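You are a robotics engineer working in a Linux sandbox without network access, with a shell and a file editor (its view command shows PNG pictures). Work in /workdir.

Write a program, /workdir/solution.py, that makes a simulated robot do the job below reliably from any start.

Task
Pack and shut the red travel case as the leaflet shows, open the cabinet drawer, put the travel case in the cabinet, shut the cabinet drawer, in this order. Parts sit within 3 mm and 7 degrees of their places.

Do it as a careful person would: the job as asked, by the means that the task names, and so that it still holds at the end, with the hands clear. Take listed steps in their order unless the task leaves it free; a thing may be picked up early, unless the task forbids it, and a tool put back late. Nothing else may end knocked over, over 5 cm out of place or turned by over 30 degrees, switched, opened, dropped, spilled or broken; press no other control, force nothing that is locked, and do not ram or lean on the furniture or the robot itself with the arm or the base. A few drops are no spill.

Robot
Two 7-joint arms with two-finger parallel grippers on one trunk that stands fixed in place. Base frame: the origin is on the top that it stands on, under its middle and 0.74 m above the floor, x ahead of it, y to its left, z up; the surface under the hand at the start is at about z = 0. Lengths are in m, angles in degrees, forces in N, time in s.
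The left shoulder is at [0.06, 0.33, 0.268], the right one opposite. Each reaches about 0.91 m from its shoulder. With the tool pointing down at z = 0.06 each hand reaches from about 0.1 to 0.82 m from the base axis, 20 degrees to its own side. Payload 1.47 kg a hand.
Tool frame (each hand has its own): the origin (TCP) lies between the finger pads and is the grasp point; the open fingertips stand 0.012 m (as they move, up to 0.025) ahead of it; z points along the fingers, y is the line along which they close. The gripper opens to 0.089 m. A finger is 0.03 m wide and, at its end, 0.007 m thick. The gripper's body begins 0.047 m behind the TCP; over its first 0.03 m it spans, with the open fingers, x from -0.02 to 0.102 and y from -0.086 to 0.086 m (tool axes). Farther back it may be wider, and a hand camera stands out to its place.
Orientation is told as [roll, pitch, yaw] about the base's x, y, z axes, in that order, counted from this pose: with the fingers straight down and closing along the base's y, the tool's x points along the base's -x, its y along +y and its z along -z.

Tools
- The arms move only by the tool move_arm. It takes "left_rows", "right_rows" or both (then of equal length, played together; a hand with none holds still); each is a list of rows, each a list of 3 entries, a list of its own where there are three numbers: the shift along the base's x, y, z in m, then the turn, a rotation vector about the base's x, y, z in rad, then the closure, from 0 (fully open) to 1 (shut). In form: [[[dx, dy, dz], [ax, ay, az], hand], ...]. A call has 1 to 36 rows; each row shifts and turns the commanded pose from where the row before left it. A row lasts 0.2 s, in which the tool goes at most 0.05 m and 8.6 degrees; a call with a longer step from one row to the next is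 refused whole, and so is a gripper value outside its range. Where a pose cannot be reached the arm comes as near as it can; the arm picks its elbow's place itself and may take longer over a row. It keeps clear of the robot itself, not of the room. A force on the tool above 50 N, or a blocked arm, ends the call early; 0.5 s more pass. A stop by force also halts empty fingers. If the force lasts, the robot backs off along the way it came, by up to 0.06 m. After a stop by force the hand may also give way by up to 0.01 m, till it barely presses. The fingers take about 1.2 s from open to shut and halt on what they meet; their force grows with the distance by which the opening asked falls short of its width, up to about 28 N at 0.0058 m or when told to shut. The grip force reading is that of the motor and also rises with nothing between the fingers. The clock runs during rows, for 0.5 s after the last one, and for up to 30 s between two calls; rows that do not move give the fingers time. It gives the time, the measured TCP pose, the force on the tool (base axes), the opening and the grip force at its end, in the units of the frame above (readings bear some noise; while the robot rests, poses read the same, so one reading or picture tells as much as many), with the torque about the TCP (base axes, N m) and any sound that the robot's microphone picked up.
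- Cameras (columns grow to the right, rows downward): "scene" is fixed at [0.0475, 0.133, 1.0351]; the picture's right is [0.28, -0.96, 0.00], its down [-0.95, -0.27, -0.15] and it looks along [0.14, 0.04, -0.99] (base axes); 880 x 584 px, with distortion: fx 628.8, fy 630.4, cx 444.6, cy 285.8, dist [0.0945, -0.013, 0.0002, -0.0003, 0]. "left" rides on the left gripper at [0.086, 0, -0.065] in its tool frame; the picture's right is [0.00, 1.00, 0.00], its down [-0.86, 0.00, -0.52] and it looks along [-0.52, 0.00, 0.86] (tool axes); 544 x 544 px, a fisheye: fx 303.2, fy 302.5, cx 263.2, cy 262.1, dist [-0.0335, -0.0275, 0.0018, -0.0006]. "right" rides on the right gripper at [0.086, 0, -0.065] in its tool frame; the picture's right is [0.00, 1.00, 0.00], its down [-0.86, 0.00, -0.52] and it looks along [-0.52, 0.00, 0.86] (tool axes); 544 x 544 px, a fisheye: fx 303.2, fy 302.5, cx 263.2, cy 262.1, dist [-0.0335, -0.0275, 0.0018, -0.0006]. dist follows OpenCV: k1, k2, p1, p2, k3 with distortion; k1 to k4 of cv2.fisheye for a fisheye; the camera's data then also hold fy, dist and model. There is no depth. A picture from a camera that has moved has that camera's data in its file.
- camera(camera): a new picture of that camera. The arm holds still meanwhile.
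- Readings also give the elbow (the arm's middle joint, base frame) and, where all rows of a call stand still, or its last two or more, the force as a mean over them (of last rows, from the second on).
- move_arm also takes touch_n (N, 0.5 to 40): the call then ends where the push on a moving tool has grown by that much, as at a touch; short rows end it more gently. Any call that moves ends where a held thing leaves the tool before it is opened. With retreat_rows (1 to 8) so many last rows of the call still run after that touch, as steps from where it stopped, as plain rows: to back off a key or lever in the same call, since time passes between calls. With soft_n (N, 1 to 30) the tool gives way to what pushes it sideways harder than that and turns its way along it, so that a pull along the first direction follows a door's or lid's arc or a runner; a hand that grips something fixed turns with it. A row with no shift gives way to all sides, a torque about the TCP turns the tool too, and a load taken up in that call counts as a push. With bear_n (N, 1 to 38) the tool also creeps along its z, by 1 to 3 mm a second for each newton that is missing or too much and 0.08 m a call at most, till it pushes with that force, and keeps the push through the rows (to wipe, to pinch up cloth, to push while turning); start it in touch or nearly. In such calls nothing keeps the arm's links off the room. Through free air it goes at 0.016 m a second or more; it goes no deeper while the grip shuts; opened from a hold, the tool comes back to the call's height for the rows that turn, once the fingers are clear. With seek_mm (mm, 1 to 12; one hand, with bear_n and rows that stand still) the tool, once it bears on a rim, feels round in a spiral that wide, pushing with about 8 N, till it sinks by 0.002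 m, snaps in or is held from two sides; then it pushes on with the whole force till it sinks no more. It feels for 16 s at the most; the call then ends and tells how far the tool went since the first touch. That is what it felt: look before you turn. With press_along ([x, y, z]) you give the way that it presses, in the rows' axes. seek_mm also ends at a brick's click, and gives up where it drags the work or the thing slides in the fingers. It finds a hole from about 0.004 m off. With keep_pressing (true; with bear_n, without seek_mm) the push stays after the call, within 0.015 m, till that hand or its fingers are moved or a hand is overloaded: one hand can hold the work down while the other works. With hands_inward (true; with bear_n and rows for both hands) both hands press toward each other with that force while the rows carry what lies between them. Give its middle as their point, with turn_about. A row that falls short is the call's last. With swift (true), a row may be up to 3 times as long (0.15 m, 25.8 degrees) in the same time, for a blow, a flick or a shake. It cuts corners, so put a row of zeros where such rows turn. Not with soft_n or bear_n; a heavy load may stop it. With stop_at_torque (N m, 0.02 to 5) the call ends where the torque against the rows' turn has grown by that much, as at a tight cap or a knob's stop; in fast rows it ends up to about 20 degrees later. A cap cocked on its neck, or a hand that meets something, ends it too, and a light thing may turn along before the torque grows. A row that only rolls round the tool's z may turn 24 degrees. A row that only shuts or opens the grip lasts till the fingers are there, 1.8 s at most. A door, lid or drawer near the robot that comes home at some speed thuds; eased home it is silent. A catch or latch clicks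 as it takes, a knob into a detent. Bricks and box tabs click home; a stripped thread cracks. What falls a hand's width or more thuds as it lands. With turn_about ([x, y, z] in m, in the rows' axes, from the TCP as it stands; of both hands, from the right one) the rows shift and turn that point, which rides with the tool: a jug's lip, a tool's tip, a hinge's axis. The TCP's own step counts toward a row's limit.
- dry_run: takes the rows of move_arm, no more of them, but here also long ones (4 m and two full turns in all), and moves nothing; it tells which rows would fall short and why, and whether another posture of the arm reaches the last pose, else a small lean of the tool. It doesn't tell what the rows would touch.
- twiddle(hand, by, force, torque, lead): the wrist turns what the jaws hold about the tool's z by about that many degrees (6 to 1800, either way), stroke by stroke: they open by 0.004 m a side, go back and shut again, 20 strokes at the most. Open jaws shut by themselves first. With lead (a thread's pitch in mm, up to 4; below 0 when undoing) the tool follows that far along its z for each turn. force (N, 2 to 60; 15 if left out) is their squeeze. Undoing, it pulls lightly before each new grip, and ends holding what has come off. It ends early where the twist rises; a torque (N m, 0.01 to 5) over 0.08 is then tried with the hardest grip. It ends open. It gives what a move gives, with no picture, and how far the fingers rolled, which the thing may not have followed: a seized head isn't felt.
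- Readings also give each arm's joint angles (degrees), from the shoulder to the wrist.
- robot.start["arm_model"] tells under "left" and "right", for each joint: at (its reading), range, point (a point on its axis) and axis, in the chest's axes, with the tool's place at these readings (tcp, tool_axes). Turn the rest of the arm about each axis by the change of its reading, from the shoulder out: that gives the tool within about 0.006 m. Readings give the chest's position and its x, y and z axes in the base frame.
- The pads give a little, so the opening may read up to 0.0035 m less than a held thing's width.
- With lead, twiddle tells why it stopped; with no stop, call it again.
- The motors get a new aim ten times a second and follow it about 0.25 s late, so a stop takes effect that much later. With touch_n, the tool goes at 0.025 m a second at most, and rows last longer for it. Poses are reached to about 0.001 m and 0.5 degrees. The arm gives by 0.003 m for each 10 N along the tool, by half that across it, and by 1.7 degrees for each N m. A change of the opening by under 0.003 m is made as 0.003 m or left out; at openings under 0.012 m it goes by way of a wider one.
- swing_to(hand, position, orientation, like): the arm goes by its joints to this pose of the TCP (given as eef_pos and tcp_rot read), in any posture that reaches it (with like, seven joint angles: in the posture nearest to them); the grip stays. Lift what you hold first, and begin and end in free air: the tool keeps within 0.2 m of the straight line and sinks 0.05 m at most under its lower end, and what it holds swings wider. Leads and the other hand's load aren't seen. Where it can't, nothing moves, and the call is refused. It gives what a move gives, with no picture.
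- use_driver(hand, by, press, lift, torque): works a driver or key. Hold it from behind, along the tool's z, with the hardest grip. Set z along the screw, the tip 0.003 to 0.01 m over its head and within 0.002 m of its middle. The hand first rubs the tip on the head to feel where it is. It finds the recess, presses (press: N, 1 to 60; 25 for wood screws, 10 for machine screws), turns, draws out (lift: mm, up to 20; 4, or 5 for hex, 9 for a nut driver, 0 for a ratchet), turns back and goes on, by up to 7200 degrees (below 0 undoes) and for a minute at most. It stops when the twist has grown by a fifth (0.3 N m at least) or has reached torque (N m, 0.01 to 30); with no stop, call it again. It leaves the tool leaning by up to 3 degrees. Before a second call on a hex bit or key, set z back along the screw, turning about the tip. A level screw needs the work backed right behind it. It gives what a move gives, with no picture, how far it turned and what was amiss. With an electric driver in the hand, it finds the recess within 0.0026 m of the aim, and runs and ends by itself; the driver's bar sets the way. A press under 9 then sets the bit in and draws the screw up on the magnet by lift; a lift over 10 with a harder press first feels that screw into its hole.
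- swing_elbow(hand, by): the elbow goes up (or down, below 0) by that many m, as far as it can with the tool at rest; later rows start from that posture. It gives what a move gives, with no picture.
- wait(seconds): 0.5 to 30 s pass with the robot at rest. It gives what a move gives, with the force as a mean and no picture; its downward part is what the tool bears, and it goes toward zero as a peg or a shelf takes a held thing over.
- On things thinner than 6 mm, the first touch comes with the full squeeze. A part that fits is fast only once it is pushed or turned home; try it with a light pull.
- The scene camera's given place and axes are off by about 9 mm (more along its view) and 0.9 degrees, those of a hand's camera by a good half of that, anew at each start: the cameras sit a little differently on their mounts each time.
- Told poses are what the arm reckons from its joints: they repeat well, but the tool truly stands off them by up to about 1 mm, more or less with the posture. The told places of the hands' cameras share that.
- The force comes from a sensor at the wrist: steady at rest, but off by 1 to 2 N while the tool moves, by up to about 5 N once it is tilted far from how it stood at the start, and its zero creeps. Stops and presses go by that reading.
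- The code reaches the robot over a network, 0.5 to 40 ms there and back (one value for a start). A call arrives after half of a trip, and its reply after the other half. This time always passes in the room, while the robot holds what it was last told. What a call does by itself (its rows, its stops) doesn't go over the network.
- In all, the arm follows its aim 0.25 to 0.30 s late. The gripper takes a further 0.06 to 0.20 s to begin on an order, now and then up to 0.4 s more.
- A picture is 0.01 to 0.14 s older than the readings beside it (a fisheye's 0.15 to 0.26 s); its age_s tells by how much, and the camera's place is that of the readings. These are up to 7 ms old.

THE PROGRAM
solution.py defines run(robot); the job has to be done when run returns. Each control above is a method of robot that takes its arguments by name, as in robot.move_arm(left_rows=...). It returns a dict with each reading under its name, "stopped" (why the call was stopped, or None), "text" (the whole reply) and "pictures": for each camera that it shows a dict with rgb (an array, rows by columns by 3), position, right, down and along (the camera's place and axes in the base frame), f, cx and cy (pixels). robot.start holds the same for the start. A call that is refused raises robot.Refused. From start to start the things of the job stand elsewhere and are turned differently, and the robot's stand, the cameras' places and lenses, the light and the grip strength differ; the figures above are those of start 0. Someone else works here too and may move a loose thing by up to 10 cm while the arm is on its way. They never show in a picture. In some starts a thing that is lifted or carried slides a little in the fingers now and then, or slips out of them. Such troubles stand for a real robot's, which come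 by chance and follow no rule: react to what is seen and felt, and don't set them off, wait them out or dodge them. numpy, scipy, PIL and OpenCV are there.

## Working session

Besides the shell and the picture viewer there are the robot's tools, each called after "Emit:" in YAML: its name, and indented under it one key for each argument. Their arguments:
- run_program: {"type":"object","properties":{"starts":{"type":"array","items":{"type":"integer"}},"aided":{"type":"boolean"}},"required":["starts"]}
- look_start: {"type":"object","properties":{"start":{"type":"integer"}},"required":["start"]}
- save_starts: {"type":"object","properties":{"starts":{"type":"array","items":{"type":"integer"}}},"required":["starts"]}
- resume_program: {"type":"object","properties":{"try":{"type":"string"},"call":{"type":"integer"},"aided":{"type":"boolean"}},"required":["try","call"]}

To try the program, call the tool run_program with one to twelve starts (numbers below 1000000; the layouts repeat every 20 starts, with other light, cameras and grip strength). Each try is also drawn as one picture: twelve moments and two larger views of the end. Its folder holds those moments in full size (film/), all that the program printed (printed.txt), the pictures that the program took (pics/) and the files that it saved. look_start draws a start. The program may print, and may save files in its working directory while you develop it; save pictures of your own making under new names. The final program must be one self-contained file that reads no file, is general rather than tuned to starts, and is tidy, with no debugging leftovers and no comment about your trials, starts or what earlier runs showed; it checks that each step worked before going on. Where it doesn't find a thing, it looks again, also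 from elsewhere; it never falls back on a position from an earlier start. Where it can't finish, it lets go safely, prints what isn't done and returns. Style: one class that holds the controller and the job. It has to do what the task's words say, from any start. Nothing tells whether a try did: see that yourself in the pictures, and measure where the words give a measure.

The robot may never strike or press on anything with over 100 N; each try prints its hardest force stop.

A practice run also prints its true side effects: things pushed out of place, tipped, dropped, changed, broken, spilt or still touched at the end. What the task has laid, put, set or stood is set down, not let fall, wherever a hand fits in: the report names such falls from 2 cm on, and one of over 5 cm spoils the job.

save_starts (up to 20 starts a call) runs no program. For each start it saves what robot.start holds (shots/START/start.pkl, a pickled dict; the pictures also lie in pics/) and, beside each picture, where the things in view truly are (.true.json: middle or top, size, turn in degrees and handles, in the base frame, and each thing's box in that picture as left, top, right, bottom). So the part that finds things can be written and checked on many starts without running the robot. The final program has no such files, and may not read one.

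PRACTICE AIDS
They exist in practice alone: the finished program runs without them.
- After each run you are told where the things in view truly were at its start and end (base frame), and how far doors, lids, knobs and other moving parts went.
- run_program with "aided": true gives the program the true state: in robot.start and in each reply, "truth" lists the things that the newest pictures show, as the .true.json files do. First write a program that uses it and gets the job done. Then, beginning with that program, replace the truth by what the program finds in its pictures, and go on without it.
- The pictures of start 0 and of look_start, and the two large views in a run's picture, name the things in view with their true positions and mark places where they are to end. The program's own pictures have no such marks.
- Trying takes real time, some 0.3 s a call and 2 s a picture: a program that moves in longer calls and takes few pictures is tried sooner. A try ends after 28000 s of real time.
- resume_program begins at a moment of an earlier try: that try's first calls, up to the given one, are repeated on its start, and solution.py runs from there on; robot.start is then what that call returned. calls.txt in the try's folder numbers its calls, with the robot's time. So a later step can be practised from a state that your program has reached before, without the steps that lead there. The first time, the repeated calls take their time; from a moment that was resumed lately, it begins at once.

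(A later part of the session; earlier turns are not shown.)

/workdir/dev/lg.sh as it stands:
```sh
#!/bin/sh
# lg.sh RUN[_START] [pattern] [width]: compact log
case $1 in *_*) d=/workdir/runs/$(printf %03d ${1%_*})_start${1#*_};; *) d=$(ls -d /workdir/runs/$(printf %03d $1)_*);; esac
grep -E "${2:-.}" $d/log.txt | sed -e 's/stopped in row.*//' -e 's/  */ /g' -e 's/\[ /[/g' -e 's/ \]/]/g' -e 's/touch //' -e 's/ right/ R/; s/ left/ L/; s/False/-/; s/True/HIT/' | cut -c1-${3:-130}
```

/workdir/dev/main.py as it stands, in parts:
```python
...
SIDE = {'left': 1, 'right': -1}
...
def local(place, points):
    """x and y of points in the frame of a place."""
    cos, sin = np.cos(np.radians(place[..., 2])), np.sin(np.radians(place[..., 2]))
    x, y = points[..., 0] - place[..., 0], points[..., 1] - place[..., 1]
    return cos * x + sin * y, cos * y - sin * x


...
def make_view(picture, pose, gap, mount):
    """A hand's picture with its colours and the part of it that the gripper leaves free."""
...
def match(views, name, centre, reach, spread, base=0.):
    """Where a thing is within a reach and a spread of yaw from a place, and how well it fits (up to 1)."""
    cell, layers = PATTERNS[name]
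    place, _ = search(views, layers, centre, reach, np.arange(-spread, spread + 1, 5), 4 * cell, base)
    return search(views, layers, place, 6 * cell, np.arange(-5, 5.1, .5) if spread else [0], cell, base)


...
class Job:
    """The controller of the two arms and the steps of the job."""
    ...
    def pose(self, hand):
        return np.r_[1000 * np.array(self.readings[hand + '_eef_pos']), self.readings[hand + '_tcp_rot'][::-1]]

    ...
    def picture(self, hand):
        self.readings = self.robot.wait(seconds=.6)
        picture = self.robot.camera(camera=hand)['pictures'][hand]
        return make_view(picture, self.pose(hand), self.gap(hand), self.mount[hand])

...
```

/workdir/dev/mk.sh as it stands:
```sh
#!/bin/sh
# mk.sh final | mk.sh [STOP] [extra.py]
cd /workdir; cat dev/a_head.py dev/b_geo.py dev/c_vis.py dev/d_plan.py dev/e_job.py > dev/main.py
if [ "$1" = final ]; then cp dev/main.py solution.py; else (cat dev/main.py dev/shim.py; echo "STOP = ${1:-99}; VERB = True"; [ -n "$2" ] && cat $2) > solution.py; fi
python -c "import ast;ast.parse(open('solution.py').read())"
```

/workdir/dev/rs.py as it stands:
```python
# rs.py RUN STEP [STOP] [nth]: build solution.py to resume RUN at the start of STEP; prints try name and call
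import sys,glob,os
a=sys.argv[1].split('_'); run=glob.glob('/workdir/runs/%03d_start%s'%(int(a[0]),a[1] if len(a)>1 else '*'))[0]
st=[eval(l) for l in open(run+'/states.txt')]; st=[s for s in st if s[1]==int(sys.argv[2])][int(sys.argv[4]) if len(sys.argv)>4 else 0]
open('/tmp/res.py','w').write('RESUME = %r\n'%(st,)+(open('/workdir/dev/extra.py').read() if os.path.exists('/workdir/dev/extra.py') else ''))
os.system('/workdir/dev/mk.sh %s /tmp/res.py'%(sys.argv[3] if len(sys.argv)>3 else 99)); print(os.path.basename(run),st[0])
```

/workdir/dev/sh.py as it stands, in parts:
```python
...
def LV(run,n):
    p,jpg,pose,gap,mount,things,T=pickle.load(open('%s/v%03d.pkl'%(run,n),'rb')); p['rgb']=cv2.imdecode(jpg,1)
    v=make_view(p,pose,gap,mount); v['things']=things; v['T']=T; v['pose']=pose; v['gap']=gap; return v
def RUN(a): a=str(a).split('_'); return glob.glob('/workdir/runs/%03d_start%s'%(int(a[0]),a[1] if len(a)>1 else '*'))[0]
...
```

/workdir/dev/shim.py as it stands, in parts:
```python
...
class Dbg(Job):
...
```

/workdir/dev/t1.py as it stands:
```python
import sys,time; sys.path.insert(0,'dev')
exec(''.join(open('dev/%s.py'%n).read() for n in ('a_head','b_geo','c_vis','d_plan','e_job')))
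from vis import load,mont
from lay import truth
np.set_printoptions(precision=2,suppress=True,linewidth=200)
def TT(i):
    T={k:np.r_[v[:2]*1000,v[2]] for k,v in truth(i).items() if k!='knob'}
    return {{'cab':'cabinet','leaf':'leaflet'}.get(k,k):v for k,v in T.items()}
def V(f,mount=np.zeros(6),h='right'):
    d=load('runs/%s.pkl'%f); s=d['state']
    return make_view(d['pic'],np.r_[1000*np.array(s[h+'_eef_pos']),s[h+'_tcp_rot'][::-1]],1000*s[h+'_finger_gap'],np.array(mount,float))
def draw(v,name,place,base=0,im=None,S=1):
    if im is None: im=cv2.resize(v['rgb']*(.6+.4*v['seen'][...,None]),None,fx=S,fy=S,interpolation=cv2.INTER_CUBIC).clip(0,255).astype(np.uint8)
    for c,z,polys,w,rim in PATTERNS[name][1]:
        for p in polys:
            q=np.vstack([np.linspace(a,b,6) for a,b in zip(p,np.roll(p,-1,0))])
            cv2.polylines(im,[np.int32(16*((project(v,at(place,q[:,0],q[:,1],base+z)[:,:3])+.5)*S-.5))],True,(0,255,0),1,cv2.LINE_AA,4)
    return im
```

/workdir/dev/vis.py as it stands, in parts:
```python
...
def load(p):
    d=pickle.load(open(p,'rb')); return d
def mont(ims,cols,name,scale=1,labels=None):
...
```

```bash
cd /workdir && dev/lg.sh 55_16 . 170 | awk '/== 5/,/== 6/' | head -60; echo; dev/lg.sh 55_19 . 260 | awk '/== 2/,/== 3/' | head -40;  dev/lg.sh 55_19 . 400 | awk '/== 7/,0' | head -24
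```

```text
== 5 pack the cuticle pusher call 149 t=216 real 139
 pic 24 R [255.7 -140.1 89.1 -38.2 -0.1 0.1] j [44 -25 0 166 0 38 -97] t=236
 match cuticle pusher [231.6 -120.7 -38.] d [-0.8 0.8 0.] 0.74
 R - [254. -138.5 46.7 -38.2 -0.1 0.] off [0.4 -0.6 -0.5] F [0. 0. 0.1] gap 19.9 
 R HIT [254.3 -138.4 43.1 -38.2 -0.1 0.] off [0.7 -0.5 4.9] F [-0.2 0. 0.3] gap 19.9 
 R - [254.8 -139.2 43. -37.6 0.3 0.1] off [-0.4 -0. 0.7] F [1.1 -1.6 2.6] gap 19.9 
 closed R [254.7 -139.2 42.8 -37.6 0.4 0.1] gap 6.1 grip 25.9 F [-0.3 -0.5 3.]
 MOVED pushk [69 -89 21] -92
 pic 25 R [282.7 -230.5 64.1 -130.2 0.2 0.3] j [18 -27 7 173 5 33 -29] t=251
 match cuticle pusher [301.5 -208.2 -130.2] d [0.8 0. 0.] 0.55
 tip_in_hand cuticle pusher [69.2 0. 24.9]
 match case [347.5 -198.1 -130.4] d [2. -1. 0.] 0.93
 fit case (array([347.3, -198.6, -130.5]), 104)
 R - [345.5 -264.9 39.4 -133.9 -6.8 0.1] off [0.4 0.4 0.4] F [0.3 0.1 0.2] gap 6.1 
 R - [356.3 -249.2 34.8 -135.2 -2.1 0.2] off [-0.1 0.2 1.] F [0.5 0. -0.2] gap 6.1 
 MOVED pushk [75 -21 -32] -5
 pic 26 R [340.8 -268.6 71.1 -135.1 18.3 0.] j [21 -26 -13 176 20 14 -55] t=265
 match case [347.9 -197.9 -130.5] d [-1. 0. 0.] 0.89
 fit case (array([348.2, -197.7, -129.9]), 108)
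 true lie [7.7 42.4 -5.]
 match cuticle pusher [375.9 -230.2 -134.9] d [7.2 -3.1 -5.] 0.69
 lie_of cuticle pusher [7.2 42.2 -5.]
 closed R [341.8 -249.1 47.2 140.4 0. 0.3] gap 0.0 grip 21.5 F [0.1 0.1 0.1]
 L HIT [401.4 -134.5 31.8 -129.9 -25.2 0.] off [1.3 1.1 4.7] F [-0.1 0.1 0.5] gap 58.0 
 pic 27 R [341.7 -249.1 47.2 140.4 0. 0.3] j [-14 -12 33 164 15 27 45] t=284
 fit case (array([348.5, -198.9, -130.]), 53)
 R - [341.8 -250.5 32.4 140.1 0.1 0.1] off [-0.8 -0.3 -0.1] F [0.1 0.4 0.3] gap 0.0 
pack the cuticle pusher: the R arm stopped: 
== 5 pack the cuticle pusher call 199 t=296 real 181
 MOVED pushk [22 19 0] 6
 pic 28 R [339.7 -184.8 71.6 139.9 18. -0.1] j [-16 -23 58 164 5 25 75] t=305
 match case [351.1 -195.8 -130.] d [-4. -0. 0.] 0.57
 fit case (array([351.1, -196.1, -129.5]), 95)
 true lie [-17.5 46.1 0.]
 match cuticle pusher [398.2 -212. -129.5] d [-17.6 1.2 0.] 0.60
 lie_of cuticle pusher [-17.6 46.5 0.]
 swing R [-9 -29 51 163 8 32 71] [15 -21 22 162 -17 33 90] 
 closed R [366.7 -233.8 47.1 140.7 -0.1 0.1] gap 0.0 grip 21.8 F [0.1 0.2 0.]
 L HIT [403.5 -133.3 32.1 -129.7 -25.1 0.2] off [1. 0.3 5.] F [-0.1 0.5 0.7] gap 58.0 
 pic 29 R [366.7 -233.8 47.2 140.7 -0.1 0.1] j [16 -5 0 159 0 26 56] t=322
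 fit case (array([351.7, -197. , -129.6]), 36)
 R - [367.8 -234.3 32.7 140.7 0. 0.1] off [0. -0.1 0.2] F [0.4 0. 0.] gap 0.0 
 R - [372.3 -226.6 32.8 140.6 0. 0.1] off [-0.1 -0.8 0.3] F [-0.2 -1.5 2.8] gap 0.0 
 MOVED pushk [2 3 0] 0
 pic 30 R [342.8 -183.6 71.5 140.5 18. -0.2] j [13 -14 21 162 -26 27 97] t=340
 match case [351. -196.4 -129.6] d [0. -1. 0.] 0.55
 fit case (array([351.1, -196.1, -129.5]), 93)
 true lie [-21.9 45. 0.]
 match cuticle pusher [399.2 -208.9 -129.5] d [-20.8 0. 0.] 0.61
 lie_of cuticle pusher [-20.8 45.3 0.]
== 6 pack the ear pick call 230 t=340 real 209

== 2 make room to work call 43 t=59 real 43
 pic 10 R [260.9 -322.7 151.7 -83.3 17.9 0.1] j [21 -61 -38 169 -16 68 -89] t=66
 match rest [259. -259.8 -86.] d [-1. 5. 0.] 0.76
 plan_table (array([210., 180., -130.]), array([259. , -139.8, -126.]))
 pic 11 R [323. -134.7 81.7 -43.1 17.9 0.2] j [76 -11 -49 152 12 41 -118] t=73
 match case [278.3 -92.7 -21.2] d [0. 0. 0.] 1.01
 fit case (array([278.3, -92.8, -21.3]), 128)
 swing R [74 -15 -47 151 8 44 -115] [35 -10 -8 151 21 47 -125] 
 R - [283.4 -95.1 33.7 -21.2 -0.1 0.1] off [0.4 -0.4 -0.3] F [0. 0. -0.6] gap 26.0 
 closed R [283.6 -95.1 34. -21.3 -0.1 0.2] gap 6.7 grip 22.4 F [0.1 0.2 -0.1]
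 R HIT [207.4 177.6 34.2 -129.6 -0.1 -0.1] off [0.6 1.4 2.2] F [0.3 0.1 0.2] gap 6.7 
 MOVED caset [-83 318 0] -109
 pic 12 R [189.8 123. 81.1 -110.1 18. 0.1] j [63 7 9 143 -10 11 13] t=98
 match case [208.6 180.5 -129.6] d [2. -1. 0.] 0.97
 fit case (array([208.3, 180.2, -129.9]), 114)
 pic 13 R [237.4 -202.1 151. 110.1 18. 0.] j [28 -44 23 164 0 64 114] t=106
 match rest [259. -259.8 -86.] d [0. 0. 0.] 0.76
 R - [362.2 -252.6 31.3 -176.5 -0.4 0.4] off [0.4 0. -0.7] F [0.1 0. -0.1] gap 61.9 
 closed R [362.5 -252.6 32.3 -176.4 -0.2 0.] gap 39.9 grip 21.1 F [2.1 -0.1 1.9]
 R - [342.4 -201. 32.1 143.6 -0.1 0.] off [0.1 -0.6 0.1] F [0.7 -1.8 2.4] gap 39.9 
 MOVED pushk [8 150 0] -40; pickb [-10 87 0] -40; filep [2 129 0] -40; clipf [13 171 0] -40; twees [-17 66 0] -40; clipt [-4 109 0] -40; restt [-1 119 0] -40
 pic 14 R [199.8 -123.3 150.9 163.6 17.7 -0.1] j [56 -45 14 168 -9 54 88] t=126
 match rest [258.4 -140.6 -126.] d [1. 0. 0.] 0.75
 pic 15 R [202.3 118.9 81. -96.2 17.9 0.1] j [82 7 -9 142 18 13 -27] t=133
 match case [208.3 180.2 -129.9] d [-0. 0. 0.] 1.02
 fit case (array([208.3, 180. , -129.9]), 128)
== 3 feel the height of the case call 88 t=133 real 92
== 7 pack the nail file call 311 t=450 real 279
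 DRY R hand would fall short: row 1 (row 1: the arm would meet the other arm; short by 0.014 m and 0.0 degrees; another posture of the arm reaches the last pose)
 dry run fails R [170.6 165.3 90. -180.1 18. 0.] [221.4 -164.4 90. -126. 0. 0.]
 DRY R hand would fall short: row 1 (row 1: the arm would meet the other arm; short by 0.014 m and 0.0 degrees; another posture of the arm reaches the last pose)
 dry run fails R [170.6 165.3 90. -180.1 18. 0.] [221.4 -164.4 90. -126. 0. 0.]
 DRY R hand would fall short: row 1 (row 1: the arm would meet the other arm; short by 0.029 m and 0.0 degrees; another posture of the arm reaches the last pose)
 dry run fails R [170.6 165.3 105. -180.1 18. 0.] [221.4 -164.4 90. -126. 0. 0.]
 DRY R hand would fall short: row 1 (row 1: the arm would meet the other arm; short by 0.029 m and 0.0 degrees; another posture of the arm reaches the last pose)
 dry run fails R [170.6 165.3 105. -180.1 18. 0.] [221.4 -164.4 90. -126. 0. 0.]
 DRY R hand would fall short: row 1, 2 (row 1: the arm would meet the other arm; short by 0.041 m and 0.0 degrees; another posture of the arm reaches the last pose)
 dry run fails R [170.6 165.3 116.6 -180.1 18. 0.] [221.4 -164.4 90. -126. 0. 0.]
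pack the nail file: the R arm finds no way there
== 7 pack the nail file call 318 t=452 real 281
 DRY R hand would fall short: row 1 (row 1: the arm would meet the other arm; short by 0.014 m and 0.0 degrees; another posture of the arm reaches the last pose)
 dry run fails R [170.4 164.5 90. -180.4 17.9 -0.1] [221.4 -164.4 90. -126. 0. 0.]
 DRY R hand would fall short: row 1 (row 1: the arm would meet the other arm; short by 0.014 m and 0.0 degrees; another posture of the arm reaches the last pose)
 dry run fails R [170.4 164.5 90. -180.4 17.9 -0.1] [221.4 -164.4 90. -126. 0. 0.]
 DRY R hand would fall short: row 1 (row 1: the arm would meet the other arm; short by 0.029 m and 0.0 degrees; another posture of the arm reaches the last pose)
 dry run fails R [170.4 164.5 105. -180.4 17.9 -0.1] [221.4 -164.4 90. -126. 0. 0.]
 DRY R hand would fall short: row 1 (row 1: the arm would meet the other arm; short by 0.029 m and 0.0 degrees; another posture of the arm reaches the last pose)
 dry run fails R [170.4 164.5 105. -180.4 17.9 -0.1] [221.4 -164.4 90. -126. 0. 0.]
 DRY R hand would fall short: row 1, 2 (row 1: the arm would meet the other arm; short by 0.045 m and 0.0 degrees; another posture of the arm reaches the last pose)
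 dry run fails R [170.4 164.5 120.8 179.6 17.9 -0.1] [221.4 -164.4 90. -126. 0. 0.]
pack the nail file: the R arm finds no way there
```

```bash
cd /workdir && cat dev/two.py dev/sh.py; python dev/two.py 55_15:1 55_15:2 K=brown; ls runs/055_start15/ runs/055_start15/pics | head -20
```

```text
# two.py RUN_START:n ... : raw picture + a colour map, side by side -> v/a.png  (K=colour S= crop=)
exec(open('/workdir/dev/sh.py').read().split("if __name__")[0])
o=dict(a.split('=') for a in sys.argv[1:] if '=' in a); S=float(o.get('S',1)); ims=[]; lab=[]
for a in sys.argv[1:]:
    if '=' in a: continue
    r,n=a.split(':'); v=LV(RUN(r),int(n))
    for im in [v['rgb']]+[np.dstack([np.uint8(255*v[k].clip(0,1))]*3) for k in o.get('K','').split(',') if k]:
        if 'crop' in o: x0,y0,x1,y1=map(int,o['crop'].split(',')); im=im[y0:y1,x0:x1]
        ims.append(cv2.resize(im,None,fx=S,fy=S,interpolation=cv2.INTER_CUBIC)); lab.append(a)
mont(ims,int(o.get('C',4)),'/workdir/v/a.png',labels=lab)
# sh.py RUNDIR n n n ... [S=scale] [C=cols] [crop=x0,y0,x1,y1]: pictures of a run with their matches -> v/a.png
exec(open('/workdir/dev/t1.py').read())
import pickle,glob,os
def LV(run,n):
    p,jpg,pose,gap,mount,things,T=pickle.load(open('%s/v%03d.pkl'%(run,n),'rb')); p['rgb']=cv2.imdecode(jpg,1)
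    v=make_view(p,pose,gap,mount); v['things']=things; v['T']=T; v['pose']=pose; v['gap']=gap; return v
def RUN(a): a=str(a).split('_'); return glob.glob('/workdir/runs/%03d_start%s'%(int(a[0]),a[1] if len(a)>1 else '*'))[0]
if __name__=='__main__':
    run=RUN(sys.argv[1]); o=dict(a.split('=') for a in sys.argv[2:] if '=' in a); S=float(o.get('S',.8))
    marks=[eval(l) for l in open(run+'/marks.txt')] if os.path.exists(run+'/marks.txt') and 'raw' not in o else []
    ns=[int(a) for a in sys.argv[2:] if '=' not in a]; ims=[]
    for n in ns:
        v=LV(run,n); im=cv2.resize(v['rgb'],None,fx=S,fy=S,interpolation=cv2.INTER_CUBIC)
        for m in marks:
            if m[0]==n: draw(v,m[1],np.array(m[2]),m[3],im,S)
        if 'crop' in o: x0,y0,x1,y1=[int(S*int(k)) for k in o['crop'].split(',')]; im=im[y0:y1,x0:x1]
        ims.append(im)
    mont(ims,int(o.get('C',min(4,len(ims)))),'/workdir/v/a.png',labels=ns)
runs/055_start15/:
calls.txt
film
film.png
log.txt
marks.txt
pics
printed.txt
solution.py
states.txt
v001.pkl
v002.pkl
v003.pkl
v004.pkl
v005.pkl
v006.pkl
v007.pkl
v008.pkl
v009.pkl
v010.pkl
```

View /workdir/v/a.png

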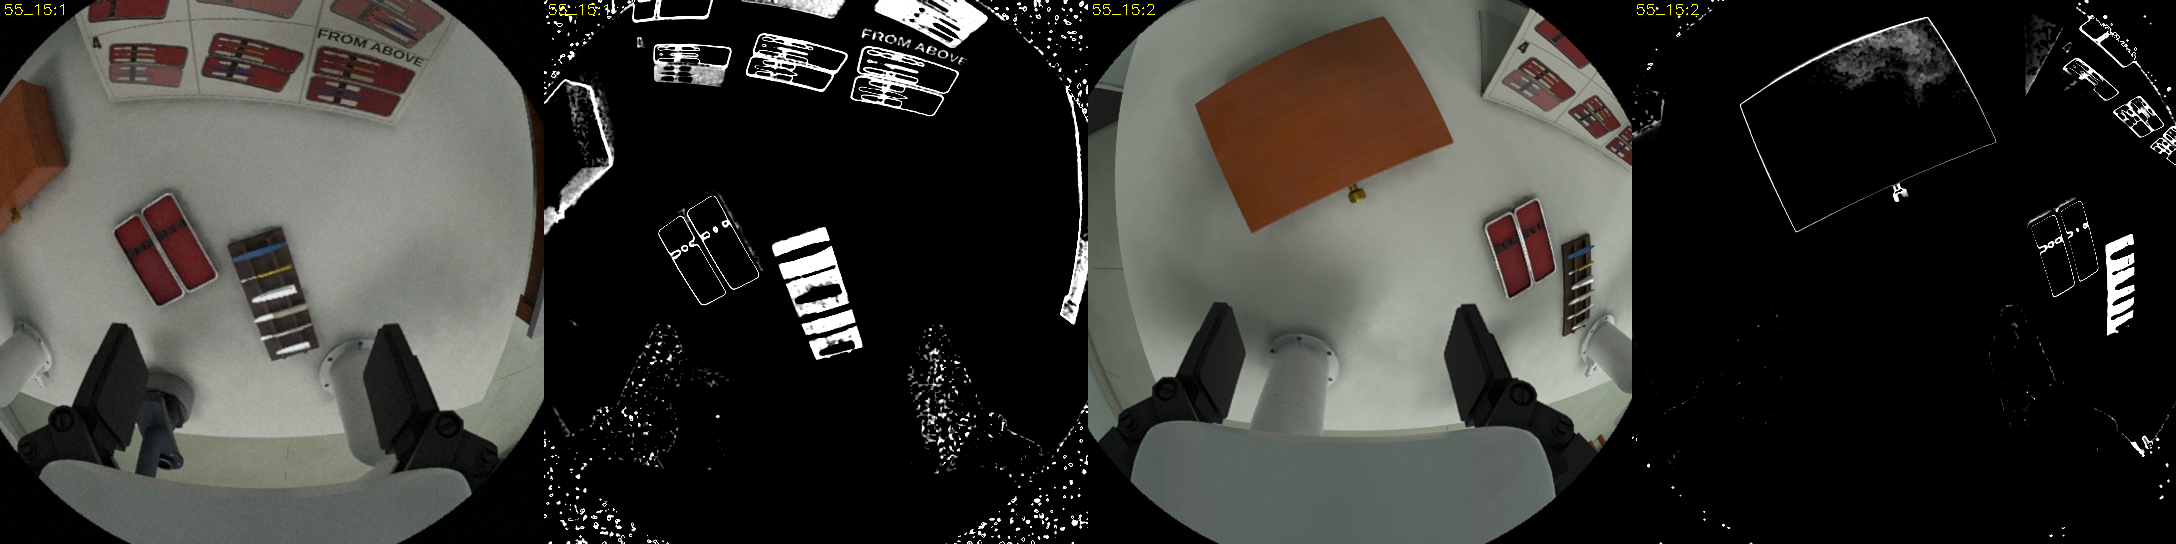

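```bash
cd /workdir && cat dev/t1.py; ls shots | tr '\n' ' '; cat > dev/t9.py <<'E'
exec(open('/workdir/dev/sh.py').read().split("if __name__")[0])
for run in sys.argv[1:]:
    k=int(run.split('_')[1]); st=pickle.load(open('shots/%d/start.pkl'%k,'rb'))
    P=lambda h:np.r_[1000*np.array(st[h+'_eef_pos']),st[h+'_tcp_rot'][::-1]]
    vs=[make_view(st['pictures'][h],P(h),88.8,np.zeros(6)) for h in SIDE]+[LV(RUN(run),n) for n in (1,2)]
    for name,spread in (('case',180),('rest',180),('cabinet',80),('leaflet',60)):
        print(run,name,*['%s %.2f |'%(np.int32(p),s) for p,s in (match(v,name,np.array([400.,0,-90]),(600,350),spread) for v in [vs,vs[2:],vs[:1],vs[1:2],vs[2:3],vs[3:]])])
    mont([v['rgb'] for v in vs[:2]]+[np.dstack([np.uint8(255*v['brown']*v['seen']),np.uint8(255*v['brown']*v['seen']),np.uint8(100*(1-v['seen']))]) for v in vs[:2]],4,'v/a.png')
E
python dev/t9.py 55_15
```

```text
import sys,time; sys.path.insert(0,'dev')
exec(''.join(open('dev/%s.py'%n).read() for n in ('a_head','b_geo','c_vis','d_plan','e_job')))
from vis import load,mont
from lay import truth
np.set_printoptions(precision=2,suppress=True,linewidth=200)
def TT(i):
    T={k:np.r_[v[:2]*1000,v[2]] for k,v in truth(i).items() if k!='knob'}
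    return {{'cab':'cabinet','leaf':'leaflet'}.get(k,k):v for k,v in T.items()}
def V(f,mount=np.zeros(6),h='right'):
    d=load('runs/%s.pkl'%f); s=d['state']
    return make_view(d['pic'],np.r_[1000*np.array(s[h+'_eef_pos']),s[h+'_tcp_rot'][::-1]],1000*s[h+'_finger_gap'],np.array(mount,float))
def draw(v,name,place,base=0,im=None,S=1):
    if im is None: im=cv2.resize(v['rgb']*(.6+.4*v['seen'][...,None]),None,fx=S,fy=S,interpolation=cv2.INTER_CUBIC).clip(0,255).astype(np.uint8)
    for c,z,polys,w,rim in PATTERNS[name][1]:
        for p in polys:
            q=np.vstack([np.linspace(a,b,6) for a,b in zip(p,np.roll(p,-1,0))])
            cv2.polylines(im,[np.int32(16*((project(v,at(place,q[:,0],q[:,1],base+z)[:,:3])+.5)*S-.5))],True,(0,255,0),1,cv2.LINE_AA,4)
    return im
0 1 10 11 116 12 13 136 14 15 156 16 17 176 18 19 2 3 36 4 5 56 6 7 76 8 9 96 55_15 case [ 264  -28 -152] 0.63 | [ 266  -25 -152] 0.71 | [ 264  -30 -152] 0.81 | [ 265  -35 -152] 0.92 | [ 264  -26 -152] 0.91 | [ 271  -21 -153] 0.75 |
55_15 rest [ 750 -575   40] 0.25 | [ 672 -374    7] 0.29 | [ 191 -185  -71] 0.56 | [ 192 -198  -72] 0.45 | [ 191 -190  -71] 0.51 | [ 197 -175  -71] 0.61 |
55_15 cabinet [435 281 -65] 0.67 | [439 285 -66] 0.76 | [426 274 -65] 0.85 | [ 450  179 -145] 0.38 | [ 480  211 -155] 0.40 | [440 288 -65] 0.85 |
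55_15 leaflet [ 572 -166  -98] 0.62 | [ 573 -163  -97] 0.56 | [ 565 -160  -96] 0.58 | [ 576 -172  -96] 0.53 | [ 571 -164  -97] 0.57 | [ 572 -154  -97] 0.24 |
```

View /workdir/v/a.png

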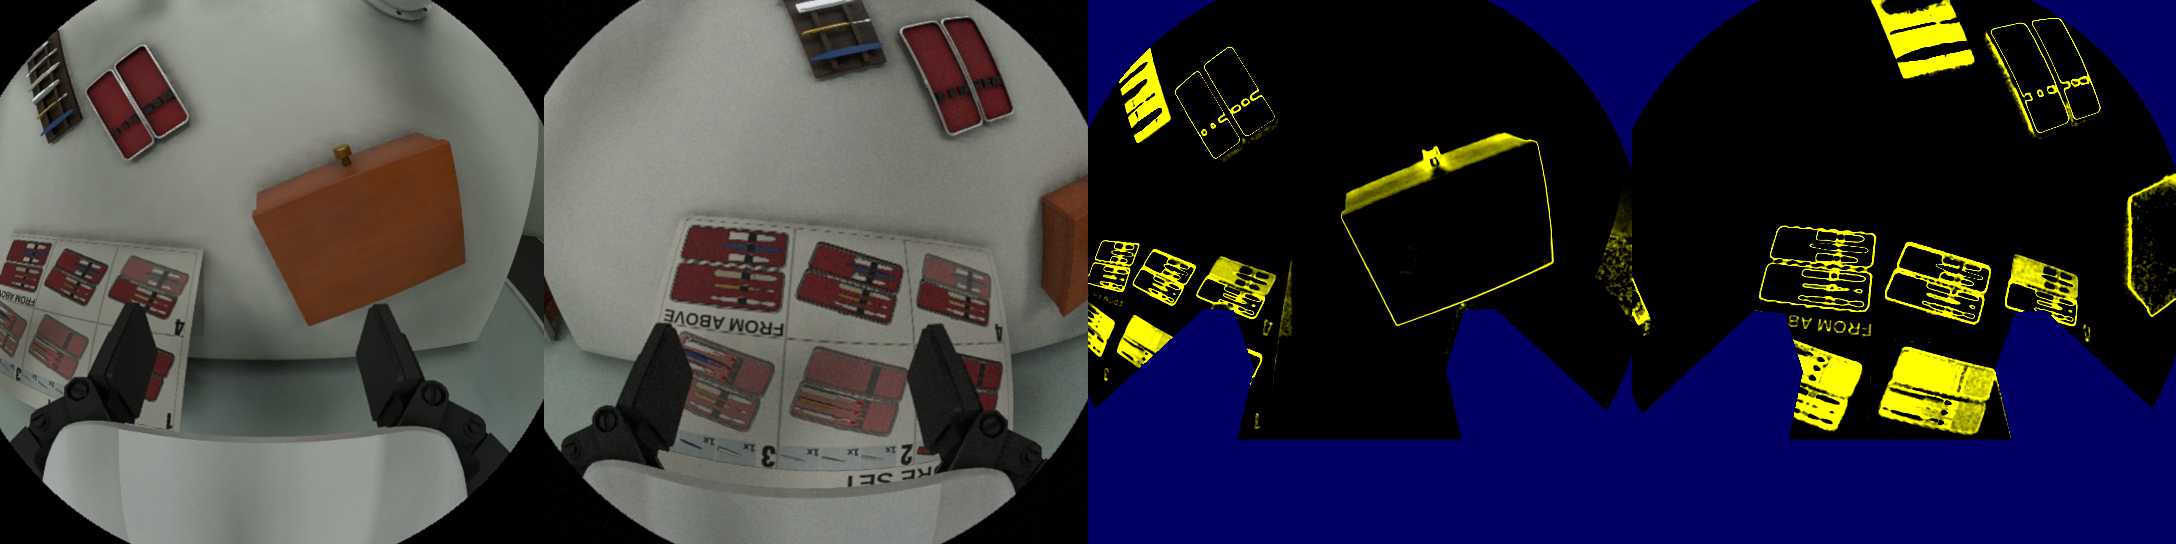

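```bash
cd /workdir && sed -n '188,202p' runs/055_start16/calls.txt | cut -c1-420; grep -n "pack the cuticle pusher: the" -B3 runs/055_start16/log.txt | cut -c1-300; python dev/sh.py 55_16 26 27 28 S=1
```

```text
188 279.4 s move_arm
189 282.3 s move_arm
190 283.0 s move_arm
191 284.1 s wait
192 284.1 s camera
193 285.0 s move_arm
194 285.8 s move_arm
195 287.9 s move_arm
196 291.1 s move_arm
197 293.0 s move_arm
198 293.9 s move_arm
199 295.8 s move_arm
200 296.0 s dry_run
201 301.8 s move_arm
202 301.9 s dry_run
121-  pic 27 right [ 341.7 -249.1   47.2  140.4    0.     0.3] j [-14 -12  33 164  15  27  45] t=284
122-    fit case (array([ 348.5, -198.9, -130. ]), 53)
123-    touch right False [ 341.8 -250.5   32.4  140.1    0.1    0.1] off [-0.8 -0.3 -0.1] F [0.1 0.4 0.3] gap 0.0  
124:pack the cuticle pusher: the right arm stopped: stopped in row 13 (right hand): the force on the tool passed its limit at 50 N (the readings are from after the stop); the commanded pose is now the measured one
```

View /workdir/v/a.png

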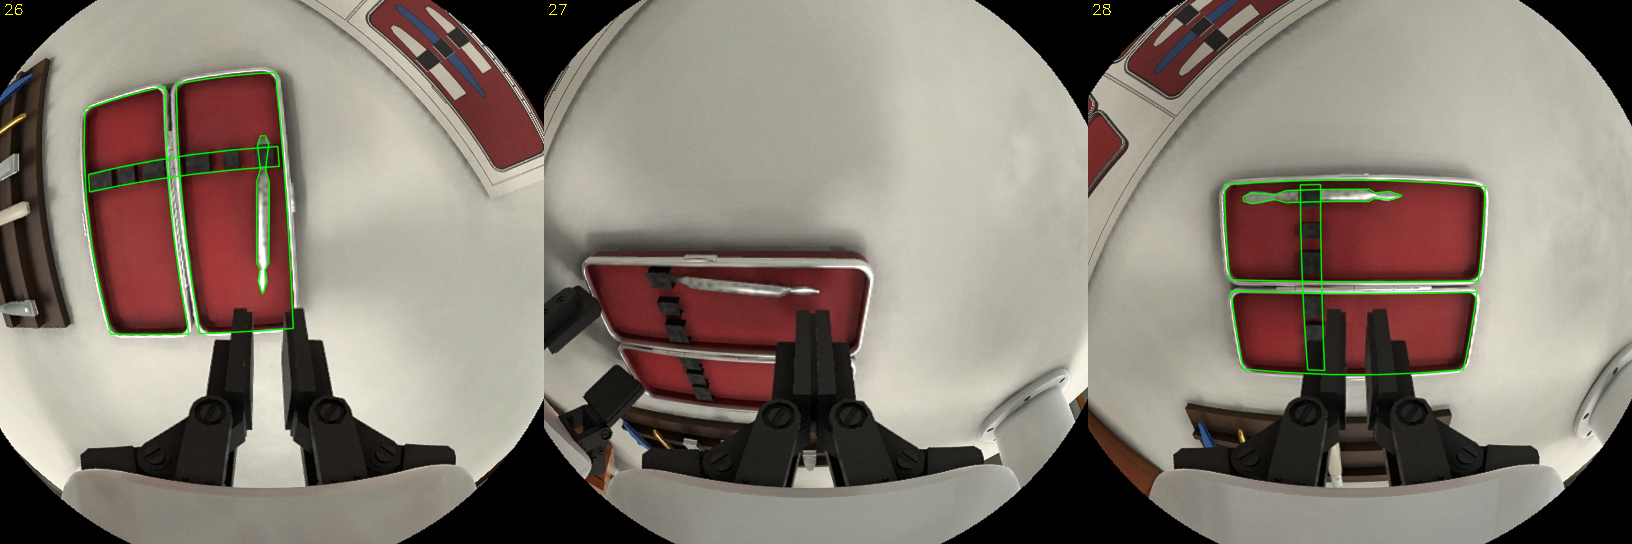

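```bash
cd /workdir && cat > dev/extra.py <<'E'
_mv = Dbg.move
def move(self, hand, poses, pace=45., touch=None):
    try: return _mv(self, hand, poses, pace, touch)
    except Setback as e:
        print(self.readings['text']); print('goal', poses); self.picture('right'); self.picture('left'); raise SystemExit
Dbg.move = move
_run = run
def run(robot):
    try: _run(robot)
    except SystemExit: pass
E
python dev/rs.py 55_16 5 6
```

```text
055_start16 149
```

Emit:
resume_program:
  try: "055_start16"
  call: 149
  aided: true

```text
start 16: the program ran to its end; ended at 338 s after 81 calls; force stops 0; side effects: none; picture: runs/056_start16/film.png
truly, at the start (base frame, m): travel case middle [0.315, -0.022, 0.007], turned -14.0 degrees; knurled cuticle pusher middle [0.183, -0.248, 0.02], turned -58.0 degrees; brass ear pick middle [0.264, -0.197, 0.02], turned -58.0 degrees; pocket nail file middle [0.21, -0.231, 0.02], turned -58.0 degrees; fingernail clipper middle [0.155, -0.264, 0.021], turned -58.0 degrees; slant tweezers middle [0.291, -0.18, 0.021], turned -58.0 degrees; toenail clipper middle [0.237, -0.214, 0.022], turned -58.0 degrees; cabinet drawer middle [0.319, 0.276, 0.034], slid to 0.0 (shut 0.0, open 0.135); manicure leaflet middle [0.583, -0.108, 0.133], turned -88.0 degrees; one drawer cabinet middle [0.346, 0.285, 0.046], turned -71.0 degrees; knurled cuticle pusher elastic middle [0.311, 0.055, 0.009], slid to -0.0 (shut 0.0, open 0.004); brass ear pick elastic middle [0.308, 0.039, 0.009], slid to -0.0 (shut 0.0, open 0.004); travel case lid middle [0.329, 0.034, 0.004], turned to 180.0 degrees (shut 0.0, open 180.0); pocket nail file elastic middle [0.304, 0.023, 0.009], slid to -0.0 (shut 0.0, open 0.004);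 tool rest middle [0.223, -0.222, 0.009], turned -58.0 degrees; fingernail clipper elastic middle [0.298, -0.001, 0.007], slid to -0.0 (shut 0.0, open 0.004)
truly, at the end (base frame, m): travel case middle [0.329, -0.179, 0.007], turned -130.0 degrees; knurled cuticle pusher middle [0.399, -0.211, 0.009], turned -132.0 degrees; brass ear pick middle [0.292, -0.044, 0.02], turned -38.0 degrees; pocket nail file middle [0.253, -0.095, 0.02], turned -38.0 degrees; fingernail clipper middle [0.213, -0.145, 0.021], turned -38.0 degrees; slant tweezers middle [0.312, -0.019, 0.021], turned -38.0 degrees; toenail clipper middle [0.273, -0.07, 0.022], turned -38.0 degrees; cabinet drawer middle [0.319, 0.276, 0.034], slid to 0.0 (shut 0.0, open 0.135); fingernail clipper elastic middle [0.356, -0.173, 0.007], slid to -0.0 (shut 0.0, open 0.004); slant tweezers elastic middle [0.343, -0.163, 0.007], slid to -0.0 (shut 0.0, open 0.004); pocket nail file elastic middle [0.374, -0.189, 0.009], slid to -0.0 (shut 0.0, open 0.004); toenail clipper elastic middle [0.331, -0.152, 0.008], slid to -0.0 (shut 0.0, open 0.004); brass ear pick elastic middle [0.387, -0.199, 0.009], slid to -0.0 (shut 0.0, open 0.004); travel case lid middle [0.373, -0.216, 0.004], turned to 180.0 degrees (shut 0.0, open 180.0); knurled cuticle pusher elastic middle [0.4, -0.21, 0.009], slid to 0.0003 (shut 0.0, open 0.004); tool rest middle [0.263, -0.082, 0.009], turned -38.0 degrees
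truly, parts that move: cabinet drawer slides from 0 (shut) to 135 (open) mm: 0 at the start, 0 to 0 on the way, 0 at the end; knurled cuticle pusher elastic slides from 0 (shut) to 4 (open) mm: -0 at the start, -0 to 0.3 on the way, 0.3 at the end; brass ear pick elastic slides from 0 (shut) to 4 (open) mm: -0 at the start, -0 to -0 on the way, -0 at the end; travel case lid turns from 0 (shut) to 180 (open) degrees: 180 at the start, 180 to 181 on the way, 180 at the end; pocket nail file elastic slides from 0 (shut) to 4 (open) mm: -0 at the start, -0 to -0 on the way, -0 at the end; fingernail clipper elastic slides from 0 (shut) to 4 (open) mm: -0 at the start, -0 to -0 on the way, -0 at the end; slant tweezers elastic slides from 0 (shut) to 4 (open) mm: -0 at the start, -0 to -0 on the way, -0 at the end; toenail clipper elastic slides from 0 (shut) to 4 (open) mm: -0 at the start, -0 to -0 on the way, -0 at the end
Done.
```

```bash
cd /workdir; dev/lg.sh 56 . 170 | sed -n '14,40p'; grep -h -E "^== (5|6|7|8|9|10) |touch right" runs/055_start1[468]/log.txt | grep -E "gap (0.0|24.0)" | sed -e 's/stopped in row.*//' -e 's/  */ /g' | awk '{print}' | cut -c1-150 | head -70
```

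```text
 R HIT [345.8 -264.2 39.2 -133.5 -7.3 -0.1] off [-0.2 0.7 0.3] F [0.3 0.5 0.5] gap 6.1 
 R - [357.8 -248.8 34.1 -134.9 -2. 0.1] off [0.5 0.2 0.3] F [0.2 0.4 -0.1] gap 6.1 
 MOVED pushk [77 -20 -33] -5
 pic 3 R [341.6 -267.8 71.7 -135. 17.8 0.2] j [20 -25 -11 176 19 15 -54] t=263
 match case [348.8 -197.3 -129.5] d [-2. -0. 1.] 0.89
 fit case (array([348.5, -197.6, -129.7]), 108)
 true lie [6.9 41.8 -5.]
 match cuticle pusher [376.8 -229.9 -134.7] d [6.8 -2.8 -5.] 0.69
 lie_of cuticle pusher [6.8 42.5 -5.]
 closed R [343.1 -248.6 47. 140.2 0.2 0.1] gap 0.0 grip 22.1 F [-0.1 0.1 0.]
 L HIT [400.9 -135.6 32.3 -129.3 -25. -0.3] off [0.8 -0.3 5.2] F [-0.1 0.4 0.3] gap 58.0 
 pic 4 R [343.1 -248.6 47. 140.2 0.2 0.1] j [-14 -12 33 164 14 27 45] t=282
 fit case (array([348.7, -198.8, -129.6]), 51)
 R - [343.6 -250.9 32.3 140.2 0.2 0.1] off [-0.1 -0.8 -0.2] F [0.1 0. 0.4] gap 0.0 
 R HIT [366.1 -233.9 32.8 140.2 0.2 0.2] off [-4.6 -5.2 0.3] F [-0.5 0.1 1.] gap 0.0 
 MOVED pushk [17 14 0] 4
 pic 5 R [339.7 -184.8 71.7 140. 17.9 -0.1] j [-14 -22 56 164 3 25 77] t=303
 match case [349.4 -198. -129.6] d [-1. 0. 0.] 0.58
 fit case (array([349.2, -198.4, -129.5]), 100)
 true lie [-14.7 45.8 -1.]
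 match cuticle pusher [393.7 -217.4 -131.] d [-13.6 1.2 -1.5] 0.59
 lie_of cuticle pusher [-13.6 46.5 -1.5]
 swing R [-8 -28 49 163 7 32 72] [15 -21 21 162 -17 34 90] 
 L HIT [401.5 -136. 32.4 -129.4 -24.9 -0.1] off [0.9 -0.1 5.3] F [0.4 0.1 0.3] gap 58.0 
 pic 6 R [362.5 -239. 47.3 140.4 0.2 -0.1] j [17 -7 0 160 0 26 56] t=320
 fit case (array([350. , -199.6, -129.9]), 35)
 R - [363.5 -240.2 32.3 140.4 0.2 -0.1] off [0.1 -0.3 -0.2] F [0.1 0. -0.2] gap 0.0 
 touch right False [ 294.8 -110.9 33.5 -100. 0.2 0.4] off [0.2 0.2 0.1] F [-0.2 -0.1 0.4] gap 0.0 
 touch right True [ 294.8 -110.8 29.9 -100. 0.2 0.4] off [0.2 0.3 5.5] F [-0.6 -0.3 0.9] gap 0.0 
 touch right False [ 346.8 -129.7 32.9 170.5 0.3 0. ] off [ 0.1 -0.2 0. ] F [ 0. -0.1 1.9] gap 0.0 
 touch right False [360.3 -98.3 33.7 170.5 0.3 0. ] off [0.7 0.4 0.8] F [-0.3 -1.8 3.3] gap 0.0 
 touch right True [ 340.7 -136.4 31.9 -9.4 -0.1 -0.1] off [-0.3 0.4 -0.2] F [-0.3 -0.4 0.9] gap 0.0 
 touch right False [ 348.9 -110.1 32.1 -9.8 0.3 0.1] off [ 1. -0.3 -0.2] F [-0.3 -0.8 0.8] gap 0.0 
 touch right False [ 345. -116.7 32.5 -9.5 -0.1 0. ] off [-0.1 0.4 0.4] F [ 0. -0.4 0.7] gap 0.0 
 touch right False [ 347.4 -109.7 32.4 -9.5 -0.1 0. ] off [-0.1 0.3 0.3] F [-0.1 -0.7 0.8] gap 0.0 
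 touch right True [ 343. -144.3 31.9 -10.4 0.1 -0.1] off [-0.2 -0.2 -0.2] F [-0.4 -0.1 1.1] gap 0.0 
 touch right False [ 339.6 -110.3 32.1 -10.4 -0.1 0.3] off [-0.7 0.2 -0.2] F [-0.4 -0.4 0.6] gap 0.0 
 touch right True [ 343.8 -118.3 32. -10.7 0. -0.2] off [ 0.8 -0.3 -0.1] F [-0.1 0.1 0.8] gap 0.0 
 touch right False [ 340.8 -111.2 32. -10.6 0.1 0.1] off [-0.3 -0.2 -0.4] F [-0.5 -0.3 0.6] gap 0.0 
 touch right False [ 356.4 -264.2 46.8 -126.3 0.2 0.1] off [ 0.5 -0.1 -0.3] F [-0.3 -0.4 0.9] gap 24.0 
 touch right True [ 356.6 -263.8 43.5 -126.3 0.2 0.2] off [0.7 0.3 5.4] F [-0.3 -0.2 0.7] gap 24.0 
 touch right False [ 354.8 -265.4 46.6 -126.8 -0.3 0.1] off [0.1 0.3 0.4] F [-0.2 -0.2 0.6] gap 24.0 
 touch right False [ 295.3 -122.1 30.6 -10.9 -0.1 0.1] off [ 0.7 -0.4 -0.1] F [-0.2 -0.2 0.8] gap 0.0 
 touch right False [300.7 -89.8 30.4 -10.8 -0.1 0.1] off [ 0.5 -0.3 -0.3] F [-0.4 -0.8 1.1] gap 0.0 
 touch right False [300.2 -97.5 30.1 -11.2 0.1 0. ] off [-0.3 -0.1 -0.6] F [-0.3 -0.3 0.8] gap 0.0 
 touch right False [301. -90.1 30.3 -11.2 0.1 0. ] off [-0.5 -0.5 -0.4] F [-0.6 -0.7 1.4] gap 0.0 
 touch right False [300.6 -97. 30.4 -11.1 -0.1 0. ] off [ 0.2 0.4 -0.3] F [-0.5 -0.6 0.8] gap 0.0 
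 touch right False [301.5 -87.6 30.6 -11.1 -0.1 0. ] off [-0.3 -0. -0.1] F [-0.8 -0.8 1.2] gap 0.0 
 touch right False [ 279.8 -128.7 30.8 168.1 0. -0.1] off [0.3 0.7 0.1] F [-0.6 -0.6 1.1] gap 0.0 
 touch right False [286.6 -91.1 30.9 168.5 0. 0. ] off [-0.1 0.3 0.2] F [-0.9 -1. 0.9] gap 0.0 
 touch right False [286.2 -98.8 30.2 168.4 0.1 0.2] off [-0. -0.1 -0.5] F [-0.7 -0.6 0.9] gap 0.0 
 touch right False [286.9 -90.7 30.4 168.4 0.1 0.3] off [ 0.3 0.5 -0.3] F [-0.8 -0.8 1.1] gap 0.0 
 touch right False [286.5 -99.5 30.5 168.4 0. 0.2] off [ 0.1 -0.2 -0.2] F [-0.6 -0.8 0.7] gap 0.0 
 touch right False [286.5 -90.8 30.8 168.4 0. 0.2] off [-0.6 -0.7 0.1] F [-0.7 -1.5 1.3] gap 0.0 
 touch right False [ 289.6 -133.4 30.4 168.4 0.2 0.1] off [-0.6 0. 0. ] F [-0.7 -0.8 1.3] gap 0.0 
 touch right False [ 295.8 -102.4 30.1 168.5 0.2 0.1] off [-0.2 0.2 -0.3] F [-1.3 -0.9 1.1] gap 0.0 
 touch right False [ 294.8 -110. 30.4 168.3 0. 0.1] off [-0.1 -0.3 0. ] F [-1.2 -0.5 1.1] gap 0.0 
 touch right False [ 296. -102.6 30.5 168.4 0. 0.1] off [-0.5 -0.1 0.1] F [-1.3 -1.1 0.6] gap 0.0 
 touch right True [ 295.3 -110.5 29.8 168.2 0.1 -0.1] off [ 0.3 -0.6 -0.6] F [-1.5 -0.4 1.1] gap 0.0 
 touch right False [ 297.1 -101.1 30. 168.2 0.1 -0.1] off [ 0.2 -0.1 -0.2] F [-1.6 -0.5 1. ] gap 0.0 
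 touch right False [ 292.3 -77.1 55. -101.3 0. 0. ] off [-0.4 -0. -0.9] F [-1.7 -0.3 0.7] gap 0.0 
 touch right True [ 292.3 -77.4 52.1 -101.3 0. 0. ] off [-0.4 -0.3 5.2] F [-1.7 -0.4 1. ] gap 0.0 
 touch right False [ 304.1 -207.3 32.7 -129.9 0.2 -0.1] off [-0.9 0. -0.7] F [0. 0. 0.3] gap 0.0 
 touch right True [ 304.5 -207.1 29.5 -129.9 0.2 0. ] off [-0.5 0.2 5.1] F [0. 0.3 0.5] gap 0.0 
 touch right False [ 341.8 -250.5 32.4 140.1 0.1 0.1] off [-0.8 -0.3 -0.1] F [0.1 0.4 0.3] gap 0.0 
 touch right False [ 367.8 -234.3 32.7 140.7 0. 0.1] off [ 0. -0.1 0.2] F [0.4 0. 0. ] gap 0.0 
 touch right False [ 372.3 -226.6 32.8 140.6 0. 0.1] off [-0.1 -0.8 0.3] F [-0.2 -1.5 2.8] gap 0.0 
 touch right False [ 338.2 -251.8 31.3 -39.5 0. 0.1] off [-0.2 -0.5 -0.4] F [0.2 0.1 0. ] gap 0.0 
 touch right False [ 357.2 -229.5 31.3 -39.4 0. 0.1] off [ 0.7 -0.3 -0.4] F [-0.2 -0.4 0.2] gap 0.0 
 touch right False [ 352.2 -235.5 31.8 -39.3 0.2 0.2] off [ 0.5 -0.2 0.1] F [0.1 0.1 0.2] gap 0.0 
 touch right False [ 357.6 -230.1 31.7 -39.3 0.2 0.2] off [ 0.5 -0.5 0. ] F [0.3 0.1 0.3] gap 0.0 
 touch right False [ 352. -235.2 31.8 -39.4 0.1 -0.2] off [0.1 0.4 0.1] F [0. 0.1 0.1] gap 0.0 
 touch right False [ 357.7 -228.5 31.6 -39.5 0. -0.2] off [-0.1 0.2 -0.1] F [-0.2 -0.1 0.1] gap 0.0 
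 touch right False [ 335.8 -258.3 31.2 -40.9 0. 0. ] off [-0.3 -0.2 -0.5] F [0.1 0.1 0. ] gap 0.0 
 touch right False [ 350.5 -227.1 31.4 -40.8 -0.1 0. ] off [-0.1 0.6 -0.3] F [-0.4 0. -0.4] gap 0.0 
 touch right False [ 303.9 -215.3 30.4 -41. -0.1 -0.2] off [-0.3 -0.4 0.1] F [ 0. 0.4 -0.5] gap 0.0 
 touch right False [ 325. -190.4 30.1 -41. -0.1 -0.2] off [-0.5 -0.7 -0.2] F [-0.3 -0.3 -0.3] gap 0.0 
 touch right False [ 320.3 -196.7 30.1 -41.3 0.1 -0.1] off [-0.8 0.4 -0.2] F [ 0.2 0.3 -0.4] gap 0.0 
 touch right False [ 327. -190.5 30.3 -41.3 0.1 -0.1] off [-0. -0.1 0. ] F [-0.2 -0.4 -0.2] gap 0.0 
 touch right False [ 321.6 -196.8 30. -41.3 -0.1 0.1] off [-0.8 -0.2 -0.3] F [ 0.4 0.2 -0.2] gap 0.0 
 touch right False [ 327.6 -189.6 30. -41.3 -0.1 0.1] off [-0.4 -0.3 -0.3] F [-0.4 -0.1 0.3] gap 0.0 
 touch right True [ 286.6 -214.3 37.1 -42.9 0.1 0. ] off [-0.1 0.3 6.8] F [0.2 0.4 0.8] gap 0.0 
 touch right False [ 312.4 -184.6 37.1 -42.4 0.1 0. ] off [-0.4 -0.9 -0.4] F [ 0.1 0.1 -0.1] gap 0.0 
 touch right True [ 287.1 -215. 37. -42.5 0.3 0. ] off [-0. -0.5 6.7] F [-0.2 0. 0.7] gap 0.0 
 touch right False [ 312.9 -183.2 36.5 -43. -0.2 -0.2] off [-0.2 0.6 -0.9] F [ 0. 0.2 -0.2] gap 0.0 
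 touch right False [ 287.8 -214.6 30.5 -42.9 0.1 0.1] off [ 0.4 -0.2 0.2] F [0.6 0.4 0.3] gap 0.0 
 touch right False [ 313.5 -184. 30.2 -42.9 0.1 0.1] off [ 0.3 0. -0.1] F [-0.2 -0.2 -0.2] gap 0.0 
 touch right False [ 309. -189.3 30.2 -42.9 0.1 0.1] off [-0. 0.4 -0.1] F [ 0.2 0.5 -0.2] gap 0.0 
 touch right False [ 314.3 -181.7 29.9 -42.9 0.1 0.1] off [-0.7 0.7 -0.4] F [-0.3 0.3 0.2] gap 0.0 
 touch right False [ 299.9 -208.4 41.8 81. -25. -0.2] off [-0.4 0.3 -0.3] F [0.5 0.4 0. ] gap 0.0 
 touch right True [ 300.8 -208.1 36.4 81.1 -25. -0.2] off [0.5 0.6 3.3] F [0.6 0.4 1.9] gap 0.0 
 touch right False [ 301.4 -216.5 29.8 135.6 -0.1 0.1] off [ 0.3 -0.9 -0.2] F [0.4 0.4 0. ] gap 0.0 
 touch right False [ 322.4 -192. 29.5 135.6 -0.1 0. ] off [ 0.9 -0.8 -0.5] F [-0.2 -0.2 -0.1] gap 0.0 
 touch right False [ 318. -198. 29.8 135.1 -0.1 0.3] off [-0.2 -0.1 -0.2] F [0.2 0.3 0.1] gap 0.0 
 touch right False [ 322.5 -191.4 29.9 135.1 -0.1 0.3] off [-0.1 0.5 -0.1] F [0.1 0.1 0.1] gap 0.0 
 touch right False [ 352.6 -170.3 56.3 -148.9 -0.1 0.1] off [-0.2 -0.5 0.4] F [ 0. 0.3 -0.1] gap 0.0 
 touch right True [ 353.2 -170.1 51.3 -148.9 -0.1 0.1] off [ 0.4 -0.3 4.4] F [0.1 0.4 0.5] gap 0.0 
```

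```bash
cd /workdir && cat > dev/extra.py <<'E'
_mv = Dbg.move
def move(self, hand, poses, pace=45., touch=None):
    if touch == 12:
        a = self.aim[hand].copy()
        pts = np.vstack([np.linspace(p, q, max(2, int(np.linalg.norm((q - p)[:3]) / 3) + 1))[1:] for p, q in zip([a, *poses[:-1]], poses)])
        for p in pts:
            r = Job.move(self, hand, p, 3, 12); R = self.readings
            print('P', r, np.array(local(self.things['case'], self.pose(hand))), '%.1f' % self.pose(hand)[2], np.array(R['right_joint angles']), np.array(R['right_ft_force']), np.array(R['left_ft_force']), 1000*np.array(R['right_elbow']))
            if r: print(R['text'][:300]); self.picture('right'); self.picture('left'); self.robot.camera(camera='scene')
        raise SystemExit
    return _mv(self, hand, poses, pace, touch)
Dbg.move = move
_run = run
def run(robot):
    try: _run(robot)
    except SystemExit: pass
E
python dev/rs.py 55_16 5 6
```

```text
055_start16 149
```

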